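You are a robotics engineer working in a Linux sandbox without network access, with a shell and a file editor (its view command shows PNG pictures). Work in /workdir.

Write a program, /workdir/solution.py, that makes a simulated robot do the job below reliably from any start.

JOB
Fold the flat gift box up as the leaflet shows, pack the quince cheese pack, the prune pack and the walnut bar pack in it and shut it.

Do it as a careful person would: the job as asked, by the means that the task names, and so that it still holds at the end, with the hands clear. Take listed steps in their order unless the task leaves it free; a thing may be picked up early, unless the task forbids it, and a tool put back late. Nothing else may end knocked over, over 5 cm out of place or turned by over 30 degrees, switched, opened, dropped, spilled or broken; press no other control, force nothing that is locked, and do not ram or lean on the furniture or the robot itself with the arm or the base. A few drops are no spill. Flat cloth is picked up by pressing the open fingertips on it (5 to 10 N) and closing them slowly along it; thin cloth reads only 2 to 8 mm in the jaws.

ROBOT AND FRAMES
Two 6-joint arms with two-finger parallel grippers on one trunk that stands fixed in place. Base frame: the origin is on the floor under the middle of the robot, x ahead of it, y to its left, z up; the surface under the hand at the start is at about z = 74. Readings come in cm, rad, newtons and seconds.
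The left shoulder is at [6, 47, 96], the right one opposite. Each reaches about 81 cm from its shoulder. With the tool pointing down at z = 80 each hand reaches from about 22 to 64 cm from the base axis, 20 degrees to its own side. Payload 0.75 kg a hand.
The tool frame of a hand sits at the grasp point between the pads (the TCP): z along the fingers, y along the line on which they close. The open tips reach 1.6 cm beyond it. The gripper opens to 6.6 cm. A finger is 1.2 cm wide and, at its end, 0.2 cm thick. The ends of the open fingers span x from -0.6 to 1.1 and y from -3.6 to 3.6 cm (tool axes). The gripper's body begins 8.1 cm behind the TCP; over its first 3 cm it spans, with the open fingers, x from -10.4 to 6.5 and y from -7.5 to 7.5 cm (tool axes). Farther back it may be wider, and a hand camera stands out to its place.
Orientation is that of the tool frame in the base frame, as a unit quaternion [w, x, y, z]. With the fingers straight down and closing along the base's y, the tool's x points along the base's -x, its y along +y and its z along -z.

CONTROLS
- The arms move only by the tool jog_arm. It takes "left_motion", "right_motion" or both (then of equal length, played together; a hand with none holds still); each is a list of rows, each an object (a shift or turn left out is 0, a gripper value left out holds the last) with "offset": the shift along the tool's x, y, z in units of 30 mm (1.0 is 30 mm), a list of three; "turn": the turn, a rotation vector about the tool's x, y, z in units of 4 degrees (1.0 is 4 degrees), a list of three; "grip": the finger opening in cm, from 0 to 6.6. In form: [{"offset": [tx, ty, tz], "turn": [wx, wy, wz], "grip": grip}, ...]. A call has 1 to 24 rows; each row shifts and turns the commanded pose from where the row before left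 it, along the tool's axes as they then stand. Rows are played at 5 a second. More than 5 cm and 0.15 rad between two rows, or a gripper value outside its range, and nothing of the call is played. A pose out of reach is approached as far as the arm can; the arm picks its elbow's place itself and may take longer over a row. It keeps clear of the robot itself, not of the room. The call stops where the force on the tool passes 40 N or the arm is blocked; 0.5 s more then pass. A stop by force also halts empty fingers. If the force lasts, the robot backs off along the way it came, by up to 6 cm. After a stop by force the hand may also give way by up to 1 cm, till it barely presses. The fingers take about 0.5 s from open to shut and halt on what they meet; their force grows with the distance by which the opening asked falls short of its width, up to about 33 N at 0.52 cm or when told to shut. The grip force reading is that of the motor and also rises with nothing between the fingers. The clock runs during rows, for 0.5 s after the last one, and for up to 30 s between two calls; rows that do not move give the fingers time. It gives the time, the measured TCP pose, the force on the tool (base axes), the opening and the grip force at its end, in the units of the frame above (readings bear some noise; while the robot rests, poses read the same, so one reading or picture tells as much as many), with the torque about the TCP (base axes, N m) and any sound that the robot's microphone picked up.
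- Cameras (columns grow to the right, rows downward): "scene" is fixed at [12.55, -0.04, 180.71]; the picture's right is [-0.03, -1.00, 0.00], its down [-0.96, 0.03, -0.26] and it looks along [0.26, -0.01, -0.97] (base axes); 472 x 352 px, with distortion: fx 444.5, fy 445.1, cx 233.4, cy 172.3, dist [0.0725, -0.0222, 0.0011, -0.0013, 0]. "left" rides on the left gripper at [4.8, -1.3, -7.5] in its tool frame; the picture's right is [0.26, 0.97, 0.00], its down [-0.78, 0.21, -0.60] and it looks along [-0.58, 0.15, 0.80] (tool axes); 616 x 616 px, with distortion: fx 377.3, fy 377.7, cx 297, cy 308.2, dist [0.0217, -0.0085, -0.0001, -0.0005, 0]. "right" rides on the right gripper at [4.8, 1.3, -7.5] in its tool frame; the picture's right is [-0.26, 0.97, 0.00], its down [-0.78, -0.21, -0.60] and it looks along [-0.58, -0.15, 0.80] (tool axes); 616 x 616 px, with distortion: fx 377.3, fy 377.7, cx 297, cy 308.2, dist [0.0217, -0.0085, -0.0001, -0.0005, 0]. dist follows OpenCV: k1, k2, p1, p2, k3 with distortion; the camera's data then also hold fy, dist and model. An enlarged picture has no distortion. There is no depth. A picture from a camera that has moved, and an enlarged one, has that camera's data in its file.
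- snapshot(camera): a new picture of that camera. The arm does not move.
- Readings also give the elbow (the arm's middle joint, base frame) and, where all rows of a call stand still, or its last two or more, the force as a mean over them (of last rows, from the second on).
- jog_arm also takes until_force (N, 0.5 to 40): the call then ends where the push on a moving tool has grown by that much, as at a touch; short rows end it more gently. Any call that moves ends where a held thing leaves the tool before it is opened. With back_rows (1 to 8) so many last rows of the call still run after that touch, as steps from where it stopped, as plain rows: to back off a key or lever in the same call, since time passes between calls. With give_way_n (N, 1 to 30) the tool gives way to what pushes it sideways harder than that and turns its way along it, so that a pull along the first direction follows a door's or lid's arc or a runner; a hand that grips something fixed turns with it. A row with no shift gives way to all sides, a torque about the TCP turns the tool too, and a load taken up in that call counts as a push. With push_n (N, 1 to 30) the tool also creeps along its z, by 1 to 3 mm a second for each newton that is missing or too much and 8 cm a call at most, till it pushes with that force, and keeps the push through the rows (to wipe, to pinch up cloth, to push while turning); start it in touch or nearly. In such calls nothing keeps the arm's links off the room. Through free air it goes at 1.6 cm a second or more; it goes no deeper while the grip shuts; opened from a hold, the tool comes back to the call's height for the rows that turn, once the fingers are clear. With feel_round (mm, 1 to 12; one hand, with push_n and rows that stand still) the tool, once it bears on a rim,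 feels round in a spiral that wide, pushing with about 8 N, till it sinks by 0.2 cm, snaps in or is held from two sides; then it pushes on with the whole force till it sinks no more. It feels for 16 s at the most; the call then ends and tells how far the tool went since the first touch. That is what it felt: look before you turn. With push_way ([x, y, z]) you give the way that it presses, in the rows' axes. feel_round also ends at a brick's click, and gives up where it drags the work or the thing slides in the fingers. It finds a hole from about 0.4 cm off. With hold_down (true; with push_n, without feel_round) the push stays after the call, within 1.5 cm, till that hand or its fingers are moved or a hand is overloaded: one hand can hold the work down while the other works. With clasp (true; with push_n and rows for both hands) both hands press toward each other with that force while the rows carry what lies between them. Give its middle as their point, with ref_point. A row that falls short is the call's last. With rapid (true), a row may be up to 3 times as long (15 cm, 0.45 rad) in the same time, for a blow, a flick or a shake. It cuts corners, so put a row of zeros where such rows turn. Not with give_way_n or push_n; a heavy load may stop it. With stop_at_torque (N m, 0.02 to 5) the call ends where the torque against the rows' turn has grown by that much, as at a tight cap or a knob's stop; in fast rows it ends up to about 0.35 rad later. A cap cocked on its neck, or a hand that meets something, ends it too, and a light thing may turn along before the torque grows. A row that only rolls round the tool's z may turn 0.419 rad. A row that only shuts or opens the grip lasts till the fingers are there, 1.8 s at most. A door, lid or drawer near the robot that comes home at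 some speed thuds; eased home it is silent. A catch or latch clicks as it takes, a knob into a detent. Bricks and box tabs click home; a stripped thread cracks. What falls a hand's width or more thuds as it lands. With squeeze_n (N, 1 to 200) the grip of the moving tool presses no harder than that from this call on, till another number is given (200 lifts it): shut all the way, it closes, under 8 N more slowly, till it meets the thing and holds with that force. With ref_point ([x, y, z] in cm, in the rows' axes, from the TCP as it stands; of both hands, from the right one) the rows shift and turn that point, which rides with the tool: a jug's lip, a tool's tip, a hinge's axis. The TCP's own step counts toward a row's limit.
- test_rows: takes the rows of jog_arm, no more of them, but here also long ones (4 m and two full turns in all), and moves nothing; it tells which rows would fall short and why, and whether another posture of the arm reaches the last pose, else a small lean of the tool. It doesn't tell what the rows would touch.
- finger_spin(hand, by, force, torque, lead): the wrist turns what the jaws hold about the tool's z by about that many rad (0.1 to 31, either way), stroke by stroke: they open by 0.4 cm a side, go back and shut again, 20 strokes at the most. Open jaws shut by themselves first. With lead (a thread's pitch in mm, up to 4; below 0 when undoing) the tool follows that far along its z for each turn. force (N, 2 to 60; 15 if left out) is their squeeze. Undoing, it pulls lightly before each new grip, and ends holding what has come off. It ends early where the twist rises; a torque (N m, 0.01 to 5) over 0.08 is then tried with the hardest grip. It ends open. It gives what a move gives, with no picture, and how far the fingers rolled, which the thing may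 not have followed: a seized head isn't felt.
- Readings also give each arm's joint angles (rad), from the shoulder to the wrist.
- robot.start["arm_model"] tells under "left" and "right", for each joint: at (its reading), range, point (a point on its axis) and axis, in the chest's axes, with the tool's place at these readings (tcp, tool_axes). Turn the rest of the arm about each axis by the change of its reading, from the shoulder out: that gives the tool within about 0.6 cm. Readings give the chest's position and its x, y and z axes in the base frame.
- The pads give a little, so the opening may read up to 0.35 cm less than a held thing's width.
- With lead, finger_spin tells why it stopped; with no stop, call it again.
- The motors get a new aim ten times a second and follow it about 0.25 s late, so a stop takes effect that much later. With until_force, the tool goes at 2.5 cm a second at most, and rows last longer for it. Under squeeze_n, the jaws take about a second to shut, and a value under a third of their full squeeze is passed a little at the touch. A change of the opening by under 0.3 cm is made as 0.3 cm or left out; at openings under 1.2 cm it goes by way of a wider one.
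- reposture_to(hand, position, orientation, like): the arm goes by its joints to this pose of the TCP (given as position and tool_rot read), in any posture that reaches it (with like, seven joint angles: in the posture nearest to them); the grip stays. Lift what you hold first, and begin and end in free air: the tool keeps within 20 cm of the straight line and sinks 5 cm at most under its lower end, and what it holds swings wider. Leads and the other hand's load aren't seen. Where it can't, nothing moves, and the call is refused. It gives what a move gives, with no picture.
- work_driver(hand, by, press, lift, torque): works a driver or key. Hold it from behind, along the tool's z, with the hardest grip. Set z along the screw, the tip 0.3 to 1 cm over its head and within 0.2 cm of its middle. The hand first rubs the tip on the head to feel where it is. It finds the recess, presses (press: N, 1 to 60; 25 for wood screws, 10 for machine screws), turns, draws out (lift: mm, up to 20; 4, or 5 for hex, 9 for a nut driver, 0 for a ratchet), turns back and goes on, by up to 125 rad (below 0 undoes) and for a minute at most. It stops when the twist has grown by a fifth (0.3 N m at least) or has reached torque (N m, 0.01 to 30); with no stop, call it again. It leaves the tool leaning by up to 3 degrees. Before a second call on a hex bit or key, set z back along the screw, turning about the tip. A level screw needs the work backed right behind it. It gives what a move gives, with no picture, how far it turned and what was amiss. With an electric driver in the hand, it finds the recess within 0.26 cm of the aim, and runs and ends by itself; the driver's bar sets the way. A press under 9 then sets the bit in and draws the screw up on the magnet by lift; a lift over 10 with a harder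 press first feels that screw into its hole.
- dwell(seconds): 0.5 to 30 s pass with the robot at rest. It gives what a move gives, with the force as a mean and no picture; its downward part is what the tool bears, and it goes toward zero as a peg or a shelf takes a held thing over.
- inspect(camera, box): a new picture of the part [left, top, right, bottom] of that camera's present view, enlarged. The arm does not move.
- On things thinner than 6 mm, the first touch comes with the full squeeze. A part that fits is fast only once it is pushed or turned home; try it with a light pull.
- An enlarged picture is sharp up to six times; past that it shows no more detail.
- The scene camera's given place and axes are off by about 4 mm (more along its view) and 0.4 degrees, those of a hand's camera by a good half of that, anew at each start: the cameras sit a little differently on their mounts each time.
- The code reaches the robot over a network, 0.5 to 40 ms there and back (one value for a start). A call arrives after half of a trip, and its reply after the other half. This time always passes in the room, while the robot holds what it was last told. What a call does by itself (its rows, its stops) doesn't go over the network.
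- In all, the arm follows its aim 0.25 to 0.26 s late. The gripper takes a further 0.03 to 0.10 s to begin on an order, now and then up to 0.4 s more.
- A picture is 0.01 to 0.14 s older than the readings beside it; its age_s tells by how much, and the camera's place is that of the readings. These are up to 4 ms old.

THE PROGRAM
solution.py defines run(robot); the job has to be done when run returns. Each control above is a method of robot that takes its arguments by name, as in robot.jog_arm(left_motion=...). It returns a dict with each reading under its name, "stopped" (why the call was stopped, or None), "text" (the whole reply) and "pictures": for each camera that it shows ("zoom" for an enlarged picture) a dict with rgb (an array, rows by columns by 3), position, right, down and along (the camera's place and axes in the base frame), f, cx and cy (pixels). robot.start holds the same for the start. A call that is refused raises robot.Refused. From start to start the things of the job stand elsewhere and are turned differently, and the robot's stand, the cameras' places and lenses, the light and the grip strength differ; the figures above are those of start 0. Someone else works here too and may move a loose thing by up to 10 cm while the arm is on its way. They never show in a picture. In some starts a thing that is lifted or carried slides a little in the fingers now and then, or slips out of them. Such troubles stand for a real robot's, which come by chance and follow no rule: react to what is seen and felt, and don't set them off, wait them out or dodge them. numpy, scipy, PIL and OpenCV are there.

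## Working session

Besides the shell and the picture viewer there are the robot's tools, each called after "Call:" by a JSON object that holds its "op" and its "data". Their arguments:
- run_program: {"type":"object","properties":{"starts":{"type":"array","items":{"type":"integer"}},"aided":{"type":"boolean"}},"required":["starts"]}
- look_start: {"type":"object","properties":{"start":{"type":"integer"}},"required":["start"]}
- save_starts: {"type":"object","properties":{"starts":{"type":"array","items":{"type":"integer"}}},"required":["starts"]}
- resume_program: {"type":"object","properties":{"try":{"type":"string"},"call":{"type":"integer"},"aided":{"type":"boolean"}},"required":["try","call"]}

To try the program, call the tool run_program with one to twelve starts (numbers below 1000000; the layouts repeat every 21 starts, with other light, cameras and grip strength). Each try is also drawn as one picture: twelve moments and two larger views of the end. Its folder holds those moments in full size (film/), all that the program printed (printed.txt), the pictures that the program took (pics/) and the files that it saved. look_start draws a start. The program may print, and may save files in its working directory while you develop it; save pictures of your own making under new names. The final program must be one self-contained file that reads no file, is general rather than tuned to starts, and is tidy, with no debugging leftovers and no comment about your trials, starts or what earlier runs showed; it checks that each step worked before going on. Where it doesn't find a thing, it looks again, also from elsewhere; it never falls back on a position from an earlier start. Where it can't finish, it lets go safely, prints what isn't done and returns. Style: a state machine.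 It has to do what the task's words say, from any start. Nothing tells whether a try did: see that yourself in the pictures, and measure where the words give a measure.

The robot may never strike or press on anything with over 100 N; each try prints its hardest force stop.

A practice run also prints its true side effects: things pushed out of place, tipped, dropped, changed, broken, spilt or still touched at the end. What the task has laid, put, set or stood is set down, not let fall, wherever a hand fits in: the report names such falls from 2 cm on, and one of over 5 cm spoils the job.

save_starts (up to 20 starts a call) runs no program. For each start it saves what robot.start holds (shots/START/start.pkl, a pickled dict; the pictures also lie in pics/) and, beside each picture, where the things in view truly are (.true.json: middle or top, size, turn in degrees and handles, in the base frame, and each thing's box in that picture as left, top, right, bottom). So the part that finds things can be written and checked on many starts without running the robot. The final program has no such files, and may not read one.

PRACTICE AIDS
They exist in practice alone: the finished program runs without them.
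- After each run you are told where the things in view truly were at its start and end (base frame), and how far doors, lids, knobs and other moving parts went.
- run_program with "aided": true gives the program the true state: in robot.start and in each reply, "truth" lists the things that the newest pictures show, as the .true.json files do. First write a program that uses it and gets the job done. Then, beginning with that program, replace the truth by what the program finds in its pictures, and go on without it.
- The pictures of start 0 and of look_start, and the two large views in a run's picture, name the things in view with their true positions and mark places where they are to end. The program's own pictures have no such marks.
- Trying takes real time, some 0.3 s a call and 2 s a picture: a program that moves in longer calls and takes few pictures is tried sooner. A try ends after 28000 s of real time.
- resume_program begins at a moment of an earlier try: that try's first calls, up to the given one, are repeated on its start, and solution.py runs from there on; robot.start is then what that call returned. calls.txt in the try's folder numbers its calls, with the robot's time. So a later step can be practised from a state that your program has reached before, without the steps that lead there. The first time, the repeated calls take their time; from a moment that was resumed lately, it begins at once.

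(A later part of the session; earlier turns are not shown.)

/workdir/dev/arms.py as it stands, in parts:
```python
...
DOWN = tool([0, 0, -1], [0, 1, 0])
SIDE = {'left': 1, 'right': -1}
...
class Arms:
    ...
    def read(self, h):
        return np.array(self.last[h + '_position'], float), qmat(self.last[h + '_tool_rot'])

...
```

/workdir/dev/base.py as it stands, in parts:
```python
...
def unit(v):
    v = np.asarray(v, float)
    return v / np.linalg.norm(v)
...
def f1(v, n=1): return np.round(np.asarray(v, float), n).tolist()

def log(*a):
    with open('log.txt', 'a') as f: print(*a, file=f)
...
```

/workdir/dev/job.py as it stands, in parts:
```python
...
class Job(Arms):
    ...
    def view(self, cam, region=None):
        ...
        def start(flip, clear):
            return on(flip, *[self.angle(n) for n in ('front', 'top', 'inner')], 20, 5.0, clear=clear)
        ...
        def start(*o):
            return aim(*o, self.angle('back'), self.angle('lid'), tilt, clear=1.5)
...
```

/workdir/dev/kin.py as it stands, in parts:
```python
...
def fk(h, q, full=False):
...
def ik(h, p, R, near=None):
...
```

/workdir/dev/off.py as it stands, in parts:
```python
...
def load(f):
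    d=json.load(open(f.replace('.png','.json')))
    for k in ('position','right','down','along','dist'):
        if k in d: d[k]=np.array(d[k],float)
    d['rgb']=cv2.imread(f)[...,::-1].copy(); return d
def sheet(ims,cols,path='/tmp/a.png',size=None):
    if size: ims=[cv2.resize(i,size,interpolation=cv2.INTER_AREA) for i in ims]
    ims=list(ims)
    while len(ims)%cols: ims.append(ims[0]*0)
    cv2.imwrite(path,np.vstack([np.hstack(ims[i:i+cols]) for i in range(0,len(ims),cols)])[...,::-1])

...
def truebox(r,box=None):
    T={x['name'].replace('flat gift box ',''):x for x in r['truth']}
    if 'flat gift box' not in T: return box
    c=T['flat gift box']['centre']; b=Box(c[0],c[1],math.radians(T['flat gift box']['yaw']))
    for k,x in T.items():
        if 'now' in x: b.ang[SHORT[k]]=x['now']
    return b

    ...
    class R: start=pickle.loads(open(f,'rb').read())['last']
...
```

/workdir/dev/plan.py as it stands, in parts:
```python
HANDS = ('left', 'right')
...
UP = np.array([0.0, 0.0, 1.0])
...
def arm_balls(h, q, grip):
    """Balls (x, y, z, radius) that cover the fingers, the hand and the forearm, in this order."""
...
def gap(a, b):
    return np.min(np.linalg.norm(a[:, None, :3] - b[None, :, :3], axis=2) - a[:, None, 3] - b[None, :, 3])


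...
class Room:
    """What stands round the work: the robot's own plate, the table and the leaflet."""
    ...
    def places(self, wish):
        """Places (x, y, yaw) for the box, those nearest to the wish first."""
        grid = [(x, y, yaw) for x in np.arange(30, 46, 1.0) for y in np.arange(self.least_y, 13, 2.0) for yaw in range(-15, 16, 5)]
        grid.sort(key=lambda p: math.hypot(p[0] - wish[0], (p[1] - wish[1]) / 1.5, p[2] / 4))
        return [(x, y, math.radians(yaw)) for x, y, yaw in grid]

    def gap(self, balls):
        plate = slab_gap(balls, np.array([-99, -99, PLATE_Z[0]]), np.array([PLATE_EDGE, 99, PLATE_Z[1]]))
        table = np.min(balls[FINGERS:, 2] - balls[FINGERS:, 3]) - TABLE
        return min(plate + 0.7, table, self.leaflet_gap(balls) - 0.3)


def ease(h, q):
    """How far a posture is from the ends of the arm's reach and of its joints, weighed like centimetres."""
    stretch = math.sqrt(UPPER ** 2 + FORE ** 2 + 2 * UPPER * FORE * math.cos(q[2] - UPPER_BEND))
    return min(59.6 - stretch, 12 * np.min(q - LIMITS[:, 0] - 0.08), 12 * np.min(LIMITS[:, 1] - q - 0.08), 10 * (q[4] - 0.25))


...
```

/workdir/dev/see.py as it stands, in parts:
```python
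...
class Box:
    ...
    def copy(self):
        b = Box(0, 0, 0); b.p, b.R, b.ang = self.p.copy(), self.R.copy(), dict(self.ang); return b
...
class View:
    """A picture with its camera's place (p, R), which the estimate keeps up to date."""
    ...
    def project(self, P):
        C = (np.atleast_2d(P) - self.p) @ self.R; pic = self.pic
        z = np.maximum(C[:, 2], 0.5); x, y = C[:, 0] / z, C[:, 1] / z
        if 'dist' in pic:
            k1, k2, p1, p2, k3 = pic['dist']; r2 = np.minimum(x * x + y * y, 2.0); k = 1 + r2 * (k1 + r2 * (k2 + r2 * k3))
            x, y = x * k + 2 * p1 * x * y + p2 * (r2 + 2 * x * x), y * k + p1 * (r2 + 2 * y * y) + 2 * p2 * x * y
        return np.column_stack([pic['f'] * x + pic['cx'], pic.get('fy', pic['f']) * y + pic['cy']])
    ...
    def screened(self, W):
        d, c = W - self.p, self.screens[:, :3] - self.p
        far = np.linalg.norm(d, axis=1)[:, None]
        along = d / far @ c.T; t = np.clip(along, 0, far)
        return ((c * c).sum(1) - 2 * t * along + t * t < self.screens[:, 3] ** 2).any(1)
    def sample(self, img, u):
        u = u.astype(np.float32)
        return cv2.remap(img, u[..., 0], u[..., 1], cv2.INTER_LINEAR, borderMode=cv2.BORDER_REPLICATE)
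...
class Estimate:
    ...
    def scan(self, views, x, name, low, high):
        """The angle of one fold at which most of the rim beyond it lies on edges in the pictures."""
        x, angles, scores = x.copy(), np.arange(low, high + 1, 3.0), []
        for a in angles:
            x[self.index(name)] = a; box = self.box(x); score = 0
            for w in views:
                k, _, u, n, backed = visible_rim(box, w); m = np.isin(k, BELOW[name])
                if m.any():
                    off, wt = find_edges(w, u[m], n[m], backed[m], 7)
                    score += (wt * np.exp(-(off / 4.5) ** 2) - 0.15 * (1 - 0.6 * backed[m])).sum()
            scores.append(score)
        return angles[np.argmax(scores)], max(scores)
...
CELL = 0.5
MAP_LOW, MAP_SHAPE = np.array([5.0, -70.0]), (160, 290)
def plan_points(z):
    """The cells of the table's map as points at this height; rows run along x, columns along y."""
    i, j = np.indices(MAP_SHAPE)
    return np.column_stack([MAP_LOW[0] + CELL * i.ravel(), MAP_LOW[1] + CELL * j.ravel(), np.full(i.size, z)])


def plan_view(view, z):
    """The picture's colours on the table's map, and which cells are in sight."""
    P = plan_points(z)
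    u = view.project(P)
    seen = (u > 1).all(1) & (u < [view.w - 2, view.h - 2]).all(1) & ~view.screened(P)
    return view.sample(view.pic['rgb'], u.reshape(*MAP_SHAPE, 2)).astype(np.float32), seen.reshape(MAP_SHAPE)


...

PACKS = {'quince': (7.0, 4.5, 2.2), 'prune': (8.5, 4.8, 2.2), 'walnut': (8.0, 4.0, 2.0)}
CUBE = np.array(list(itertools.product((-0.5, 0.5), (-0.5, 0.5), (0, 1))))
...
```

View /tmp/a.png

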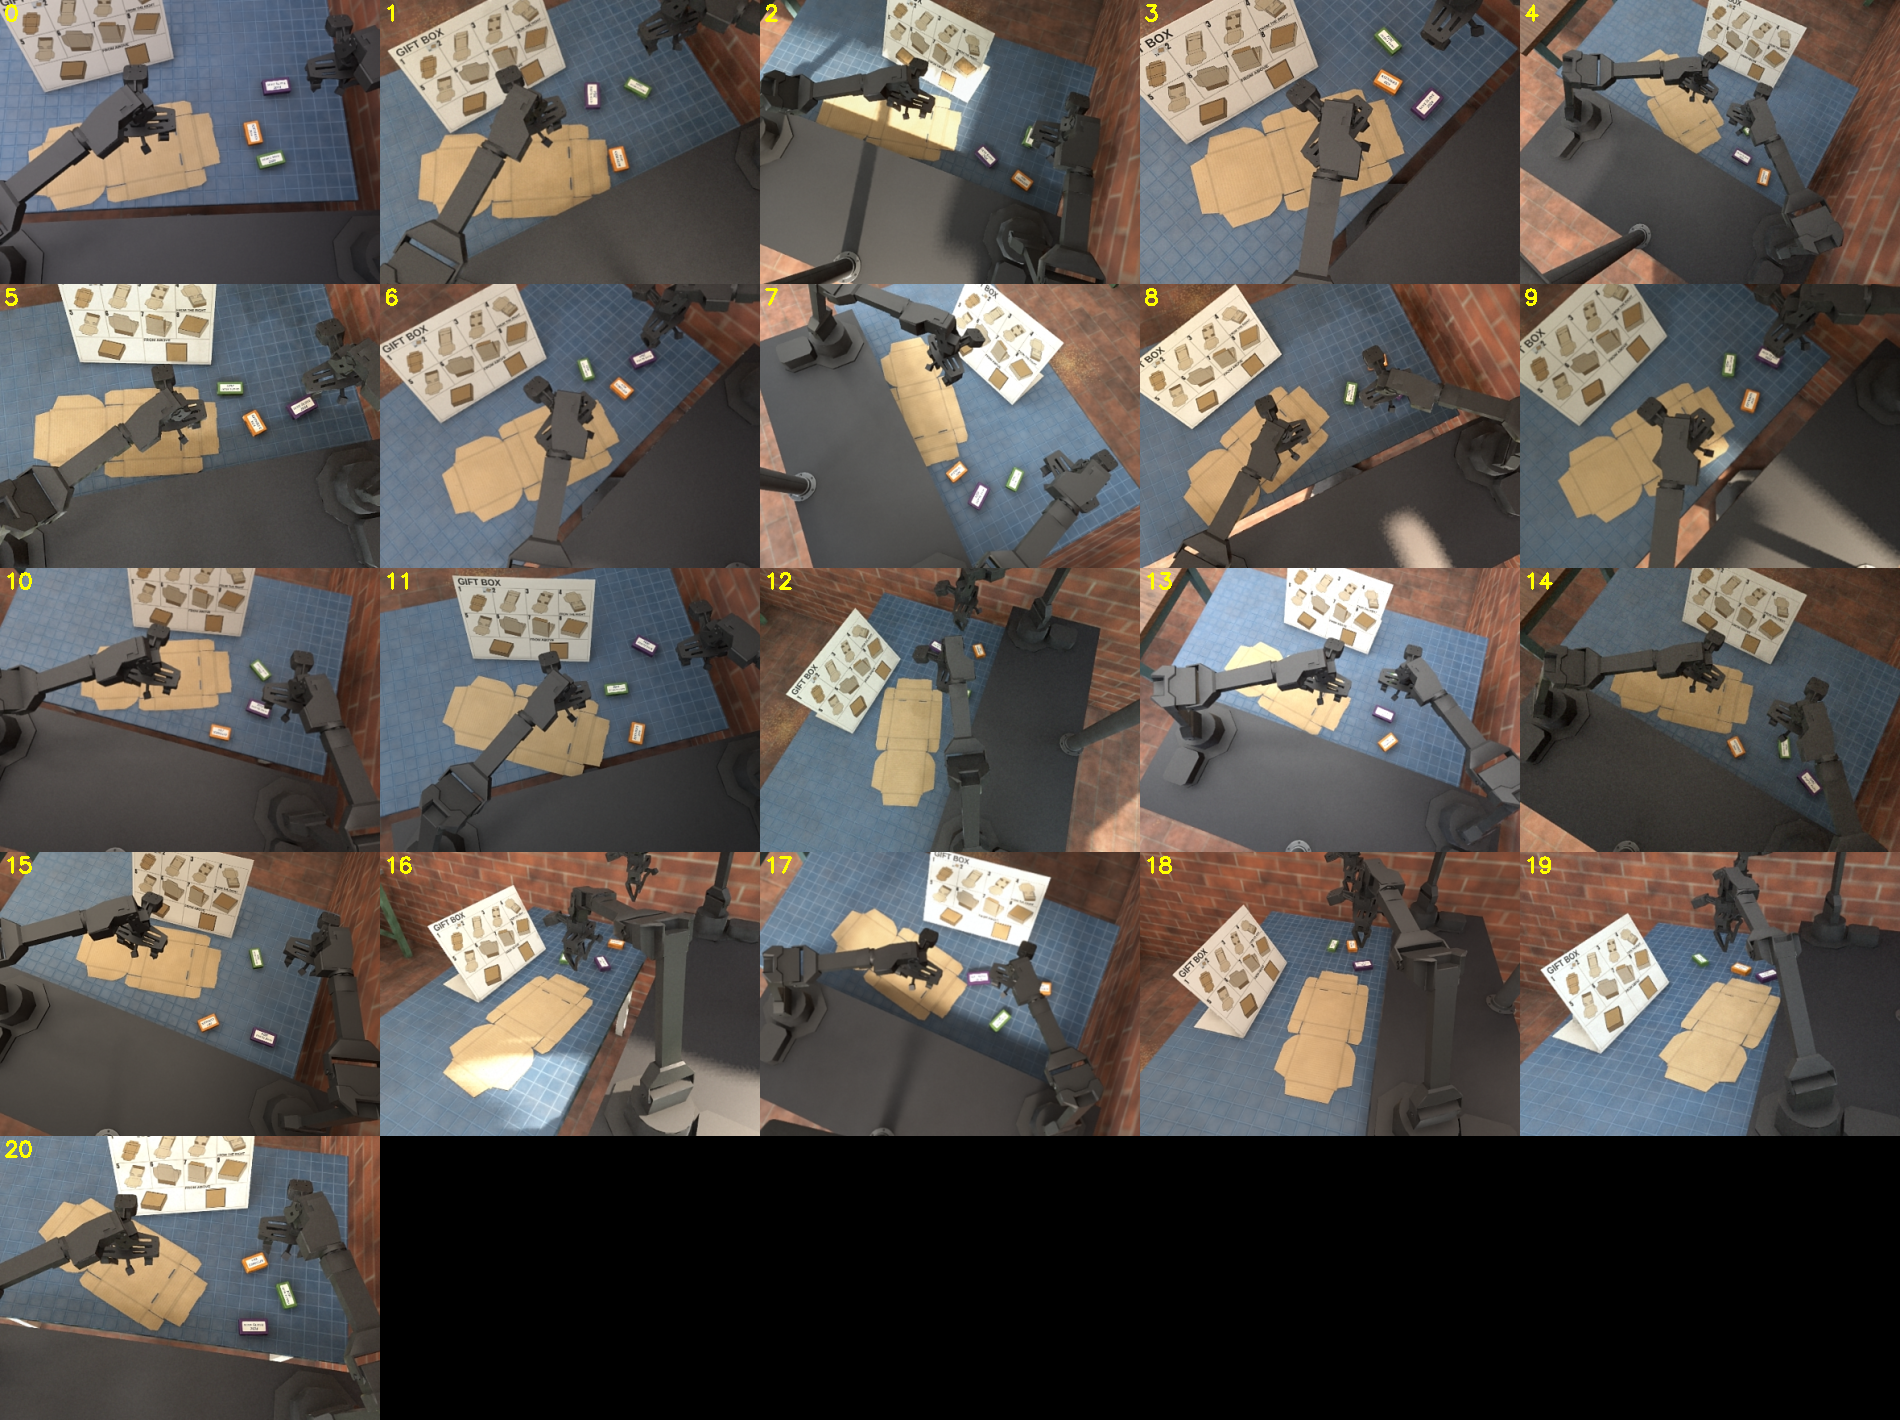

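```bash
cd /workdir/dev; python3 - <<'E'
s=open('see.py').read()
s=s.replace('''PACKS = {''','''LEAFLET, LEAFLET_LEAN = (42.0, 29.7), 0.33


def find_leaflet(view, z):
    """The ends of the leaflet's foot, the right one first, and how well its pale margin stands out, up to 1."""
    logs = np.log(cv2.GaussianBlur(view.pic['rgb'].astype(np.float32), (0, 0), 0.6) + 6)
    half, height = LEAFLET[0] / 2, np.linspace(1.5, 16, 8)
    rim = np.array([(u, 0, 0, 1) for u in np.linspace(1 - half, half - 1, 24)] + [(s * half, v, -s, 0) for s in (1, -1) for v in height])

    def scores(places, gap):
        x, y, yaw = places.T[:, :, None]
        colours = []
        for u, v in ((rim[:, :2] + rim[:, 2:] * gap).T, (rim[:, :2] - rim[:, 2:] * gap).T):
            back = v * math.sin(LEAFLET_LEAN)
            P = np.stack(np.broadcast_arrays(x + back * np.cos(yaw) - u * np.sin(yaw), y + back * np.sin(yaw) + u * np.cos(yaw),
                                             z + v * math.cos(LEAFLET_LEAN)), -1)
            pixels = view.project(P.reshape(-1, 3)).reshape(len(places), -1, 2)
            colours.append(view.sample(logs, pixels))
        paper, beyond = colours
        pale = np.abs(paper[..., 0] - paper[..., 2] - 0.08) < 0.24
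        step = np.minimum(paper[..., 0] - beyond[..., 0], 2.5 * (paper[..., 2] - beyond[..., 2]) + 0.1)
        return (np.clip(step / 0.4, 0, 1) * pale).mean(1)

    grid = np.array(list(itertools.product(np.arange(40, 78, 1.2), np.arange(-24, 37, 2.0), np.radians(range(-36, 37, 4)))))
    near = np.array(list(itertools.product(np.arange(-2, 2.1, 0.4), np.arange(-3, 3.1, 0.6), np.radians(range(-4, 5)))))
    near = near + grid[scores(grid, 1.5).argmax()]
    fine = scores(near, 0.9) + scores(near, 1.5)
    x, y, yaw = near[fine.argmax()]
    return [np.array([x - s * half * math.sin(yaw), y + s * half * math.cos(yaw)]) for s in (-1, 1)], fine.max() / 2


def bare_table(view, z):
    """The cells of the map that show the table's blue top."""
    rgb, seen = plan_view(view, z)
    return (np.log((rgb[..., 0] + 6) / (rgb[..., 2] + 6)) < -0.22) & seen


PACKS = {''',1)
open('see.py','w').write(s)
E
cat > /tmp/s.py <<'E'
exec(open('/workdir/dev/off.py').read())
import time
ims=[];ims2=[]
for i in range(21):
    s=pickle.load(open(f'/workdir/shots/{i}/start.pkl','rb')); p=s['pictures']['scene']; w=View(p,'scene')
    t=time.time(); (a,b),sc=find_leaflet(w,74.0)
    T=bare_table(w,74.0); rows=T[:,80:200].mean(1); 
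    print(i,f1(a,0),f1(b,0),round(float(sc),2),'edge',[MAP_LOW[0]+CELL*np.argmax(rows>k) for k in (.1,.2,.3)],round(time.time()-t,1))
    im=p['rgb'].copy(); al=unit(b-a); back=np.array([al[1],-al[0],0])*math.sin(.33)+UP*math.cos(.33)
    Q=[np.r_[a,74],np.r_[b,74],np.r_[b,74]+back*29.7,np.r_[a,74]+back*29.7]
    cv2.polylines(im,[w.project(np.array(Q)).astype(np.int32)],True,(255,0,0),1)
    u=w.project(plan_points(74.)[T.ravel()][::7]).astype(int); im[u[:,1],u[:,0]]=(0,255,0)
    im=cv2.resize(im,(380,284),interpolation=cv2.INTER_AREA); cv2.putText(im,str(i),(4,20),0,.7,(255,255,0),2); ims.append(im)
sheet(ims,5)
E
python3 /tmp/s.py
```

```text
0 [68.0, 3.0] [59.0, 44.0] 0.91 edge [np.float64(21.5), np.float64(21.5), np.float64(21.5)] 0.3
1 [59.0, -10.0] [55.0, 31.0] 0.91 edge [np.float64(19.0), np.float64(19.0), np.float64(31.5)] 0.2
2 [48.0, -16.0] [56.0, 25.0] 0.85 edge [np.float64(35.5), np.float64(41.5), np.float64(48.5)] 0.3
3 [58.0, -10.0] [68.0, 30.0] 0.99 edge [np.float64(22.0), np.float64(22.0), np.float64(25.5)] 0.3
4 [66.0, -15.0] [63.0, 27.0] 0.94 edge [np.float64(19.5), np.float64(19.5), np.float64(20.0)] 0.3
5 [51.0, -18.0] [60.0, 23.0] 1.0 edge [np.float64(19.0), np.float64(38.0), np.float64(47.0)] 0.3
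6 [64.0, -11.0] [72.0, 31.0] 1.0 edge [np.float64(21.5), np.float64(21.5), np.float64(21.5)] 0.3
7 [58.0, -4.0] [48.0, 37.0] 0.73 edge [np.float64(17.5), np.float64(18.0), np.float64(18.0)] 0.3
8 [69.0, -0.0] [58.0, 40.0] 1.0 edge [np.float64(30.0), np.float64(31.5), np.float64(57.5)] 0.3
9 [72.0, -16.0] [70.0, 26.0] 1.0 edge [np.float64(27.5), np.float64(28.5), np.float64(30.0)] 0.3
10 [65.0, -21.0] [60.0, 21.0] 0.92 edge [np.float64(22.5), np.float64(25.0), np.float64(25.5)] 0.3
11 [55.0, -10.0] [67.0, 31.0] 0.92 edge [np.float64(21.0), np.float64(21.5), np.float64(21.5)] 0.3
12 [62.0, -16.0] [66.0, 26.0] 1.0 edge [np.float64(19.0), np.float64(19.0), np.float64(19.0)] 0.3
13 [62.0, 0.0] [65.0, 42.0] 0.9 edge [np.float64(20.0), np.float64(20.0), np.float64(20.0)] 0.3
14 [65.0, -10.0] [64.0, 32.0] 0.9 edge [np.float64(56.0), np.float64(56.5), np.float64(57.0)] 0.3
15 [62.0, -12.0] [59.0, 30.0] 0.84 edge [np.float64(5.0), np.float64(5.0), np.float64(5.0)] 0.3
16 [69.0, -13.0] [74.0, 28.0] 0.9 edge [np.float64(26.5), np.float64(26.5), np.float64(27.0)] 0.3
17 [64.0, -19.0] [58.0, 23.0] 0.97 edge [np.float64(20.0), np.float64(20.0), np.float64(29.0)] 0.3
18 [62.0, -10.0] [64.0, 32.0] 0.8 edge [np.float64(18.5), np.float64(18.5), np.float64(18.5)] 0.4
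19 [61.0, -8.0] [66.0, 34.0] 0.85 edge [np.float64(18.0), np.float64(18.0), np.float64(18.0)] 0.3
20 [68.0, -27.0] [59.0, 15.0] 0.85 edge [np.float64(29.5), np.float64(33.0), np.float64(33.5)] 0.3
```

View /tmp/a.png

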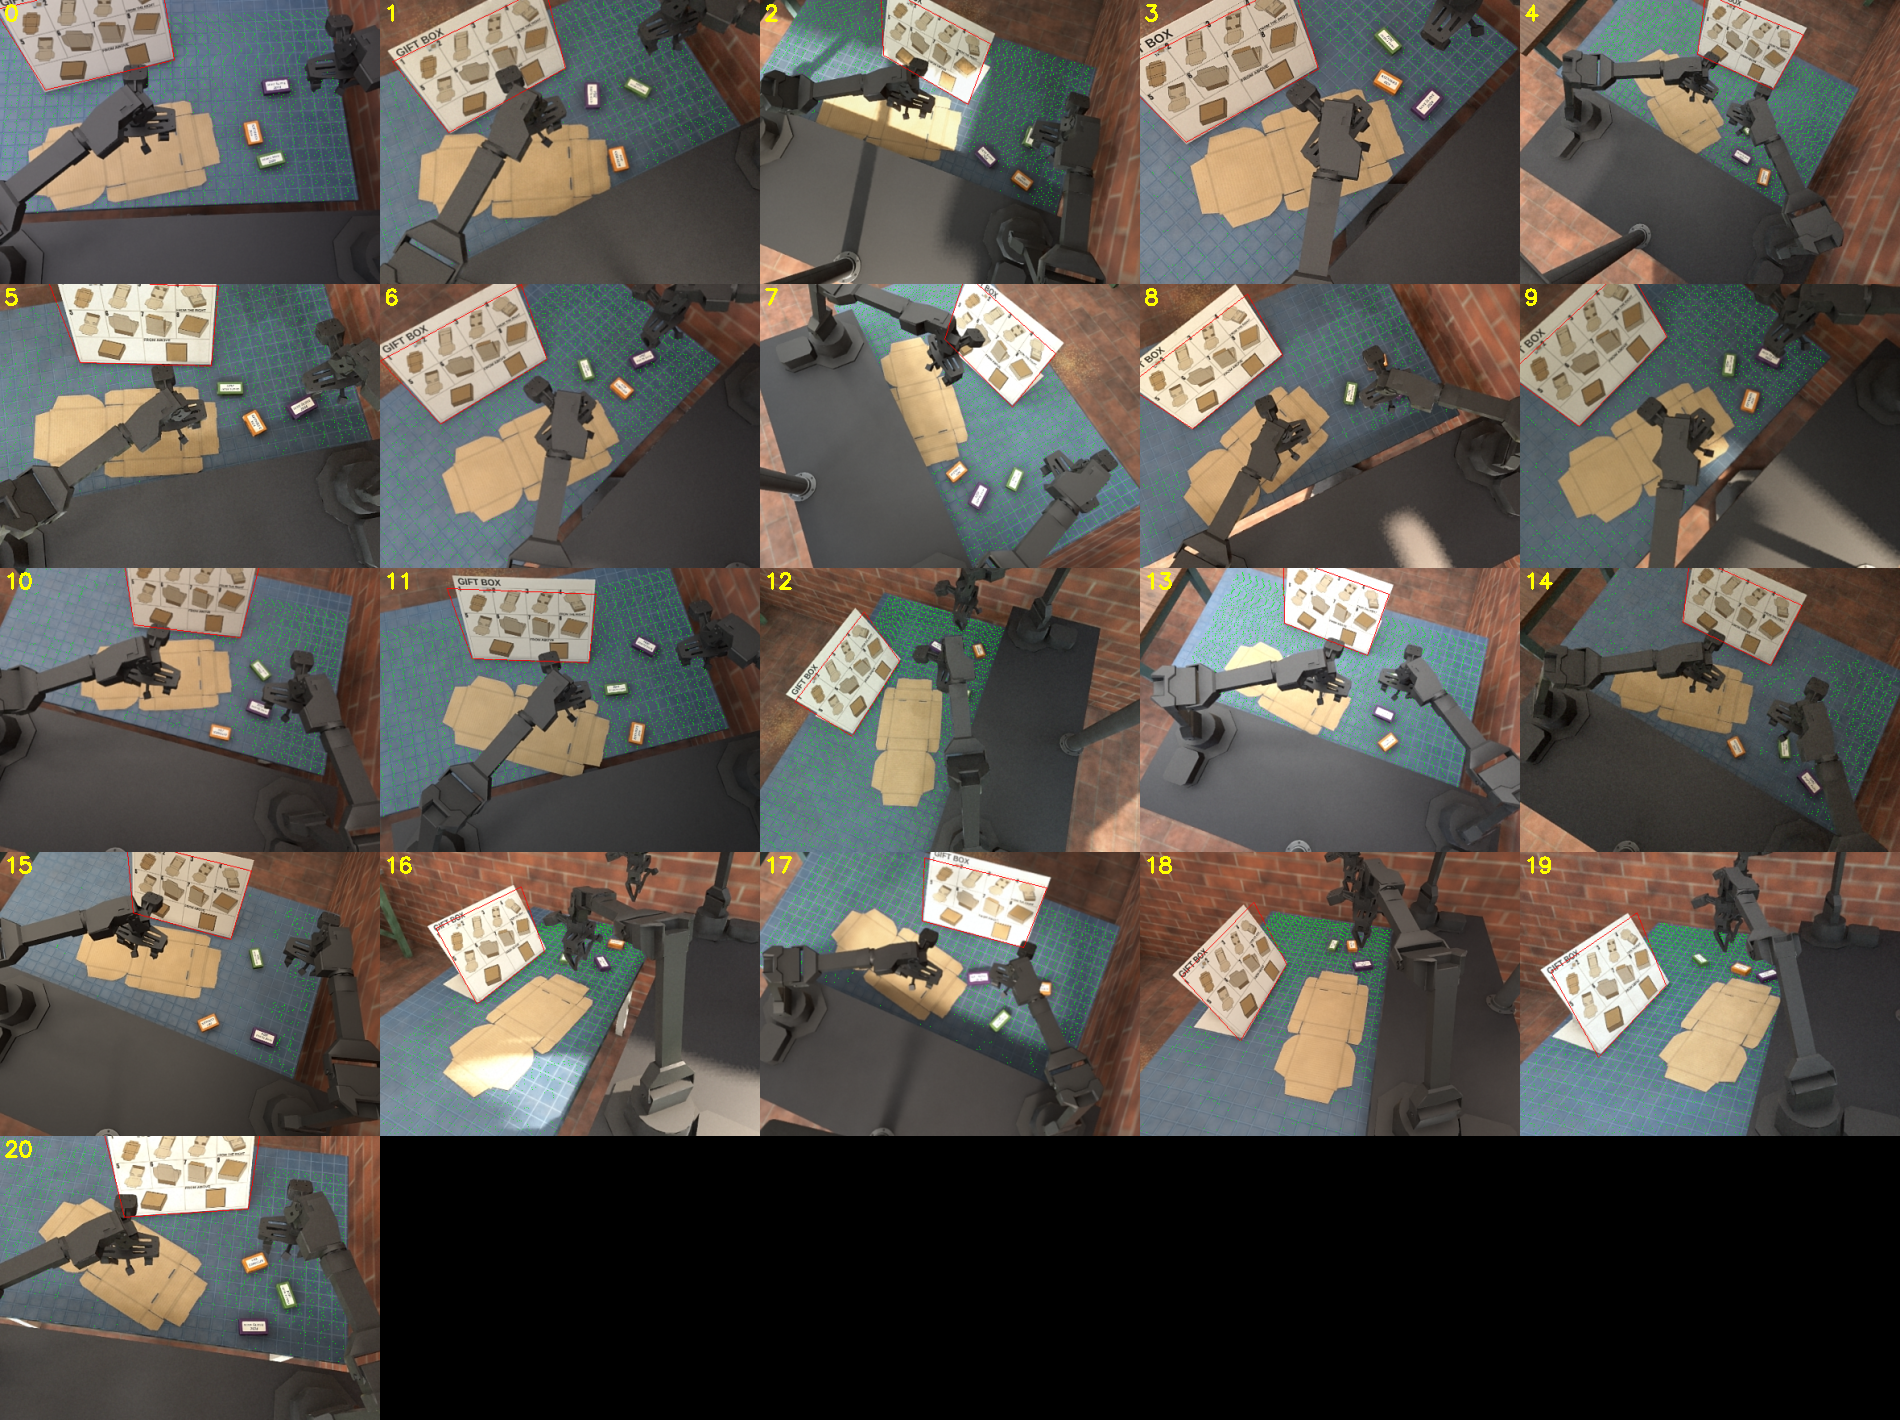

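```bash
cd /workdir/dev; cat > /tmp/s.py <<'E'
exec(open('/workdir/dev/off.py').read())
for i in range(21):
    s=pickle.load(open(f'/workdir/shots/{i}/start.pkl','rb')); out=f'{i:2d}'
    T=json.load(open(glob.glob(f'/workdir/shots/{i}/pics/*scene.true.json')[0])); T=T if isinstance(T,list) else T.get('things',T)
    b=[t for t in T if t['name']=='flat gift box']
    if not b: print(i,'no box'); continue
    b=b[0]; B=Box(*b['centre'][:2],math.radians(b['yaw']))
    for cam in ('scene','left','right'):
        w=View(s['pictures'][cam],cam)
        g=np.array([[x,y,0] for x in np.arange(-20,20.1,.5) for y in np.arange(-45,40,.5)])
        card=(np.abs(g[:,0])<11)&(g[:,1]>-12)&(g[:,1]<28); tab=(g[:,1]<-23)|(g[:,0]>16)
        P=B.p+g@B.R.T; u=w.project(P); ok=(u>1).all(1)&(u<[w.w-2,w.h-2]).all(1)&((P-w.p)@w.R[:,2]>3)&(P[:,0]>27)
        v=w.sample(w.warm,u[None])[0]
        c=v[card&ok]; t=v[tab&ok]; c=c[c>.2]; t=t[t<0]
        q=lambda a,ps: f1(np.percentile(a,ps),2) if len(a)>60 else '-'
        out+=f' | {cam[0]} card {q(c,[15,60])} tab {q(t,[40,80])}'
    print(out.replace(', ',','))
E
python3 /tmp/s.py
```

```text
 0 | s card [0.38,0.42] tab [-0.33,-0.29] | l card [0.45,0.47] tab [-0.29,-0.12] | r card - tab [-0.22,-0.17]
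 1 | s card [0.47,0.54] tab [-0.25,-0.2] | l card [0.42,0.44] tab [-0.34,-0.22] | r card - tab [-0.27,-0.21]
 2 | s card [0.22,0.33] tab [-0.26,-0.2] | l card [0.36,0.41] tab [-0.21,-0.15] | r card - tab [-0.25,-0.2]
 3 | s card [0.5,0.53] tab [-0.25,-0.2] | l card [0.45,0.47] tab [-0.3,-0.27] | r card [0.48,0.49] tab [-0.26,-0.19]
 4 | s card [0.4,0.46] tab [-0.25,-0.15] | l card [0.51,0.54] tab [-0.22,-0.18] | r card [0.42,0.44] tab [-0.32,-0.25]
 5 | s card [0.42,0.47] tab [-0.26,-0.22] | l card [0.47,0.57] tab [-0.25,-0.19] | r card - tab [-0.17,-0.11]
 6 | s card [0.47,0.49] tab [-0.28,-0.24] | l card [0.51,0.53] tab [-0.23,-0.18] | r card - tab [-0.19,-0.12]
 7 | s card [0.4,0.44] tab [-0.29,-0.23] | l card [0.46,0.49] tab [-0.31,-0.28] | r card - tab -
 8 | s card [0.23,0.54] tab [-0.23,-0.19] | l card [0.53,0.56] tab [-0.27,-0.23] | r card - tab [-0.3,-0.23]
 9 | s card [0.48,0.54] tab [-0.25,-0.2] | l card [0.49,0.52] tab [-0.25,-0.2] | r card [0.28,0.52] tab [-0.12,-0.06]
10 | s card [0.4,0.51] tab [-0.23,-0.18] | l card [0.48,0.5] tab [-0.31,-0.25] | r card [0.29,0.42] tab [-0.26,-0.19]
11 | s card [0.4,0.43] tab [-0.33,-0.27] | l card [0.39,0.42] tab [-0.34,-0.3] | r card - tab [-0.29,-0.23]
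12 | s card [0.42,0.44] tab [-0.35,-0.26] | l card [0.53,0.55] tab [-0.22,-0.11] | r card [0.49,0.56] tab [-0.2,-0.14]
13 | s card [0.24,0.33] tab [-0.29,-0.25] | l card [0.47,0.49] tab [-0.26,-0.2] | r card - tab [-0.24,-0.16]
14 | s card [0.49,0.58] tab [-0.19,-0.15] | l card [0.55,0.57] tab [-0.21,-0.16] | r card [0.56,0.59] tab [-0.18,-0.13]
15 | s card [0.48,0.57] tab [-0.17,-0.14] | l card [0.61,0.63] tab [-0.13,-0.08] | r card - tab [-0.18,-0.12]
16 | s card [0.45,0.48] tab [-0.3,-0.24] | l card [0.48,0.54] tab [-0.21,-0.15] | r card [0.41,0.46] tab [-0.23,-0.17]
17 | s card [0.33,0.43] tab [-0.27,-0.22] | l card [0.48,0.56] tab [-0.27,-0.22] | r card - tab [-0.23,-0.19]
18 | s card [0.52,0.54] tab [-0.27,-0.21] | l card [0.45,0.47] tab [-0.3,-0.04] | r card - tab [-0.21,-0.15]
19 | s card [0.39,0.4] tab [-0.39,-0.34] | l card [0.49,0.51] tab [-0.26,-0.22] | r card - tab [-0.29,-0.22]
20 | s card [0.32,0.52] tab [-0.24,-0.2] | l card [0.51,0.56] tab [-0.22,-0.18] | r card - tab [-0.19,-0.14]
```

```bash
cd /workdir/dev; cat > /tmp/s.py <<'E'
exec(open('/workdir/dev/off.py').read())
def sil(h,q):
    pts=fk(h,q,True)[3]
    return np.vstack([arm_balls(h,q,6.6)]+[[*(pts[1]+t*(pts[2]-pts[1])),4.5] for t in np.linspace(0,1,7)])
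P=np.array([[x,y,76] for x in range(23,54,2) for y in range(-44,38,2)],float)
C=[(33,36,102),(24,45,104),(22,32,106),(20,22,104),(28,20,110),(42,46,106),(18,45,110),(30,20,100)]
for c in C:
    q=ik('left',np.array(c,float),DOWN); print(c,f1(q,2),round(ease('left',q),1),round(Room().gap(arm_balls('left',q,6.6)),1))
for i in range(21):
    s=pickle.load(open(f'/workdir/shots/{i}/start.pkl','rb')); w=View(s['pictures']['scene'],'scene'); out=f'{i:2d}'
    for h in HANDS:
        out+=' |'
        for c in C:
            w.screens=sil(h,ik(h,np.array(c,float)*[1,SIDE[h],1],DOWN)); out+=' %3d'%(100*w.screened(P).mean())
    print(out)
E
python3 /tmp/s.py
```

```text
(33, 36, 102) [0.39, -0.21, 1.94, 0.0, 1.42, 0.39] 8.4 20.5
(24, 45, 104) [0.11, -0.6, 2.17, 0.0, 1.56, 0.11] 6.7 16.6
(22, 32, 106) [0.75, -0.46, 2.02, 0.0, 1.59, 0.75] 6.4 17.8
(20, 22, 104) [1.06, -0.24, 1.9, 0.0, 1.48, 1.06] 7.6 15.4
(28, 20, 110) [0.89, -0.03, 1.47, 0.0, 1.7, 0.89] 5.1 23.8
(42, 46, 106) [0.03, 0.0, 1.57, 0.0, 1.57, 0.03] 6.6 30.1
(18, 45, 110) [0.17, -0.77, 2.06, 0.0, 1.85, 0.17] 3.2 21.2
(30, 20, 100) [0.84, 0.02, 1.74, 0.0, 1.37, 0.84] 8.9 17.0
 0 |   0   0   0   6   9   0   0  11 |   1   0   2  10  16   0   0  17
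 1 |   0   0   2  12  16   0   0  16 |   0   0   0   8   7   0   0  11
 2 |   0   0   0   0   0   0   0   3 |   7   0  16  22  27   0   0  25
 3 |   1   0   1   3  19   0   0  17 |   0   0   0   0   3   0   0  10
 4 |   0   0   0   2   2   0   0   7 |   4   0   9  17  23   0   0  21
 5 |   0   0   0   6   8   0   0  10 |   1   0   2  13  16   0   0  17
 6 |   1   0   4   6  23   0   0  19 |   0   0   0   0   3   0   0  10
 7 |   0   0   0   0   0   0   0   1 |  10   1  13   8  28   0   0  22
 8 |   0   0   0   4  12   0   0  12 |   0   0   1   4  14   0   0  15
 9 |   0   0   1   4  18   0   0  15 |   0   0   0   2   6   0   0  11
10 |   0   0   0   2   2   0   0   5 |   3   0   7  16  24   0   0  21
11 |   0   0   1   8  15   0   0  14 |   0   0   1   8  12   0   0  14
12 |   8   0  11   8  26   0   0  21 |   0   0   0   0   0   0   0   3
13 |   0   0   0   7   8   0   0  10 |   1   0   2  15  13   0   0  16
14 |   0   0   0   2   3   0   0   8 |   3   0   7  13  23   0   0  20
15 |   0   0   0   2   2   0   0   5 |   3   0   9  17  24   0   0  22
16 |  35  67  32  15   4  32  50  21 |   0   0   0   0   0   0   0   0
17 |   0   0   0   5   6   0   0   8 |   5   0  10  14  20   0   0  18
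18 |  58  31  24  12  12  39  10  35 |   0   0   0   0   0   0   0   0
19 |  33  52  24  10   2  21  36  16 |   0   0   0   0   0   0   0   0
20 |   0   0   0   2   2   0   0   6 |   3   0   9  17  23   0   0  21
```

```bash
cd /workdir/dev; grep -n "def side_push" -A10 ../runs/040_start5/solution.py; cat ../runs/040_start5/log.txt | cut -c1-230 | head -60; cat ../runs/038_start5/log.txt | cut -c1-200 | head -50
```

```text
993:    def side_push(self, name, place, lean, flip, angle, **kw):
994-        """The outer finger on a side or a wing, to push it over inward."""
995-        s, crease, edge = -PANELS[name][2][1], PANELS[name][1][0], max(PANELS[name][3], key=lambda c: abs(c[0]))[0]
996-        depth = min(1.2 + max(0, angle - 90) / 65, abs(edge - crease) * polar(min(angle, 90))[1] - 0.3)
997-        return self.against(name, {name: angle, 'back': 0, 'lid': 0}, (edge, place), -UP - s * X * tand(10) - Y * tand(lean), flip * s * X, 3.6, flip, max(depth, 0.3), **kw)
998-
999-    def fold_side(self, name, top=150, h='left'):
1000-        s = 1 if name == 'far' else -1
1001-        def edge(place):
1002-            return np.array([s * 8.65, place, 0]), s * X, 5.07, Y
1003-        def way(place, lean, flip):
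   choose left -0.4 (24, 15, 1) [-2.0, 15.0, 0.6, 0.2, 0.7, -0.7]
   place (np.float64(1.5652382239198628), (np.float64(34.0), np.float64(0.0), 0.0))
[292] look r* 0.28 38 d=[-0.2,-0.7,-0.3] WRONG {back: -0/19}  
[295] look l* 0.29 15 d=[-0.2,-0.6,-0.2]   
[298] dragged l:[-2.0,16.7,0.6] e=[-0.2,0.1,0.0] F=[-5,8,6] g=4.96 r:[-1.1,-8.1,1.2] e=[-0.1,0.4,0.7] F=[6,9,-2] g=5.0 back=0 front=89 lid=0 flap=67 box=34.5,1.5,1
[303] look s* 0.39 211 d=[-0.2,-0.5,0.0] WRONG {back: 18/1} back=1 front=90 lid=-1 box=34.5,1.4,1
   find [34.5, 1.0, 0.07] 0.75
[305] look s* 0.41 217 d=[-0.2,-0.5,0.3] WRONG {back: 18/1}  
   choose left 1.2 (24, 15, 1) [-2.0, 15.0, 0.5, 0.2, 0.5, -0.8]
[307] look r* 0.01 1 d=[-0.2,-0.5,0.3] WRONG {back: 20/1}  
[310] look l 0.66 41 d=[-0.1,-0.4,-0.0]  back=0 lid=0 box=34.5,1.3,1
[311] over l:[5.6,23.1,2.6] e=[0.6,-0.3,0.7] F=[11,-2,-1] g=3.63 far_wing=141 
[314] look l 0.80 108 d=[-0.3,-0.2,-0.5]  far_wing=85 
   choose left -1.0 (22, 25, 1) [-2.0, 15.0, 0.4, 0.2, 0.4, -0.9]
   place (np.float64(1.4583657868980893), (np.float64(37.0), np.float64(-2.0), 0.0))
[316] look r* 0.59 76 d=[-0.3,0.3,-0.8]   box=35.0,0.3,2
[319] look l 0.66 47 d=[-0.3,0.2,-0.8]   
[322] dragged l:[2.6,19.4,0.5] e=[-0.3,-0.2,-0.0] F=[-5,4,8] g=5.0 r:[2.1,-5.6,0.5] e=[-0.3,-0.1,0.1] F=[-3,-2,-1] g=5.0  box=37.2,-2.0,1
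[327] look s 0.68 362 d=[-0.3,-0.5,-0.4]   box=37.3,-2.0,1
   choose left 1.1 (24, 5, 1) [-0.0, 16.0, 0.5, 0.3, 0.5, -0.8]
[329] look r* 0.45 47 d=[-0.3,-0.5,-0.4]   
[332] look l* 0.27 10 d=[-0.3,-0.3,-0.4]   box=37.3,-2.1,1
[333] over l:[-5.3,23.4,2.0] e=[-0.2,-0.4,0.2] F=[-10,4,6] g=3.63 near_wing=149 
[336] look l* 0.29 33 d=[-0.5,-0.3,-0.2] WRONG {near_wing: 94/90} near_wing=90 
[340] look s* 0.59 341 d=[-0.3,-0.5,-0.4]   box=37.3,-2.0,1
CK creased 340 t=854
   choose left 0.6 (0, -1) 
[342] look r* 0.40 48 d=[-0.3,-0.5,-0.5]   
[346] clamp r:[-0.1,-9.0,1.8] e=[-0.1,-0.2,-0.0] F=[-3,-2,7] g=0.81 inner=95 top=86 box=37.3,-2.1,1
[350] under l:[0.1,29.0,4.2] e=[0.1,-0.5,0.4] F=[4,0,-8] g=0.0 back=6 lid=-1 top=85 box=37.2,-2.1,1 tilt 7
[352] stood l:[0.6,0.2,18.7] e=[0.6,0.2,1.2] F=[-8,14,2] g=0.0 back=90 near_be=90 lid=34 flap=66 box=37.8,-2.2,0
[358] look s 0.66 402 d=[-0.3,-0.5,-0.7] WRONG {top: 88/84} back=42 near_be=85 lid=15 flap=67 far_be=86 top=84 box=37.5,-1.8,1
CK stood 358 t=901
[359] pack quince s 0.97 d=[-0.3,-0.1,-1.1]  
[360] pack quince s 1.00 d=[-0.3,-0.1,-0.3]  
   pack quince 1.9742139621166925 (12, 1, -1)
[362] pack quince r 1.00 d=[-0.3,-0.4,-0.3]  
[367] grasp r:[-7.9,-24.0,0.7] e=[-0.0,0.1,0.1] F=[0,0,3] g=4.44  
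[369] look r 0.68 78 d=[-0.3,-0.5,-0.7]   
[373] down r:[3.5,3.6,1.0] e=[0.2,-0.1,0.1] F=[0,2,6] g=4.48  
[377] look s 0.69 409 d=[-0.3,-0.5,-0.8]   
[378] pack quince s 0.97 d=[-0.1,-0.5,-1.3]  true in box [3.5,3.4,1.3] 89 tilt 0
[379] pack quince s 1.00 d=[-0.3,-0.5,-0.6]  true in box [3.5,3.4,1.3] 89 tilt 0
[380] pack prune s 0.90 d=[-0.4,0.1,-2.7]  
[381] pack prune s 1.00 d=[-0.5,0.1,-1.0]  
   pack prune 1.8307904469923302 (0, 1, 0)
[383] pack prune r 1.00 d=[-0.4,-0.5,-0.8]  
[388] grasp r:[-5.5,-39.4,0.5] e=[-0.0,0.2,0.0] F=[3,1,4] g=4.74  
[391] look r 0.87 23 d=[-0.3,-0.5,-0.8]   
[395] down r:[-3.3,2.8,0.9] e=[0.1,-0.1,0.1] F=[5,9,8] g=4.74  
[399] look s 0.69 408 d=[-0.3,-0.5,-0.8]   
[400] pack prune s 0.90 d=[-0.1,-0.3,-0.7]  true in box [-3.3,2.8,1.3] 90 tilt 0
[401] pack prune s 0.97 d=[-0.1,-0.4,-0.2]  true in box [-3.3,2.8,1.3] 90 tilt 0
[402] pack walnut s 0.94 d=[-0.3,-0.3,-0.9]  
[403] pack walnut s 1.00 d=[-0.5,-0.3,-0.9]  
   pack walnut 3.230097188442059 (0, 1, 0)
[405] pack walnut r 1.00 d=[-0.3,-0.6,-0.5]  
[410] grasp r:[4.6,-19.2,0.5] e=[-0.0,0.1,0.2] F=[-1,-3,4] g=3.92  
[412] look r 0.80 45 d=[-0.3,-0.5,-0.8]   
[416] down r:[3.0,-4.1,0.8] e=[0.2,-0.1,0.2] F=[1,2,7] g=3.92  
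   choose left 5.1 (15, -1) 
[245] look r* 0.52 55 d=[-0.2,-0.5,-0.6]   
[249] clamp r:[0.1,-8.9,2.0] e=[0.1,-0.1,0.2] F=[-4,-6,4] g=0.85 front=90 inner=93 
[250] tipped r:[0.1,-9.3,2.4] e=[0.1,0.2,0.6] F=[5,9,-6] g=0.85 back=-2 inner=94 lid=-1 box=35.7,5.0,-2 tilt 20
[252] look l* 0.38 71 d=[-0.2,-0.4,-1.2]   box=35.8,5.0,-2 tilt 20
[254] shut l:[0.3,30.9,13.3] e=[0.3,-0.3,0.2] F=[-5,-2,4] g=0.18 flap=-1 box=35.8,5.0,-3 tilt 20
[255] level l:[0.2,29.3,13.8] e=[0.2,-0.1,0.4] F=[6,2,-7] g=0.18 r:[0.2,-8.5,2.7] e=[0.2,0.2,0.9] F=[-6,-11,2] g=0.81 inner=93 lid=13 flap=-3 top=88 box=35.8,5.6,-2 tilt 2
[256] flap l:[-0.0,7.8,24.9] e=[-0.0,0.3,0.6] F=[-5,10,-4] g=0.18 back=85 near=89 lid=10 box=35.7,5.8,-2 tilt 3
[259] look l* 0.46 88 d=[0.3,-1.2,-1.6] WRONG {inner: 91/94, back: 53/34} back=34 inner=94 near_be=84 lid=-1 flap=0 far_be=85 far=89 top=86 box=35.8,5.8,-2 tilt 1
CK back 259 t=605
   choose left 2.0 (-20, 1) 
[262] look l* 0.30 141 d=[-0.6,-1.3,-0.2]   
[264] shut l:[11.2,23.9,10.3] e=[0.2,-0.4,0.4] F=[12,0,0] g=0.18 near_be=85 lid=-3 
[265] far_wing l:[7.4,22.8,12.5] e=[0.3,-0.2,0.5] F=[10,-2,-5] g=0.18 back=36 lid=-4 far_wing=113 box=35.8,5.9,-2 tilt 2
[268] look l 0.71 201 d=[-0.5,-0.7,-0.5] WRONG {lid: -0/-3} near_be=84 lid=-3 far_wing=65 box=35.7,5.9,-2 tilt 1
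CK far_wing 268 t=635
   choose left 1.1 (10, -1) 
[271] look l* 0.39 191 d=[-0.5,-0.7,-0.5]   
[273] shut l:[-10.8,24.1,10.0] e=[0.2,-0.3,0.1] F=[-1,3,4] g=0.18 near_be=85 near_wing=1 lid=-4 box=35.7,5.8,-2 tilt 1
[274] near_wing l:[-7.1,22.9,12.2] e=[-0.0,-0.1,0.2] F=[-7,0,1] g=0.18 near_be=84 near_wing=112 lid=-5 flap=-12 box=35.6,5.8,-2 tilt 1
[277] look l 0.66 134 d=[-0.4,-0.2,-0.8]  near_wing=65 lid=-3 flap=-1 
CK near_wing 277 t=661
   choose left 2.0 (15, -1) 
[280] look l* 0.59 126 d=[-0.3,-0.3,-0.9]   
[282] shut l:[-0.0,28.8,13.7] e=[-0.0,-0.4,0.1] F=[-4,0,2] g=0.18 lid=-2 
[283] flap l:[0.2,29.9,5.3] e=[0.2,0.1,0.4] F=[-5,8,5] g=0.18 back=13 inner=95 lid=-1 flap=117 box=35.8,5.6,-2 tilt 2
[286] look l* 0.05 4 d=[-0.3,-0.3,-0.9] WRONG {back: 40/20} back=20 inner=94 flap=68 box=35.6,5.8,-2
[290] look s 0.70 379 d=[-0.2,-0.7,-0.3]  back=19 lid=-2 far_be=84 top=85 
CK flap 290 t=699
```

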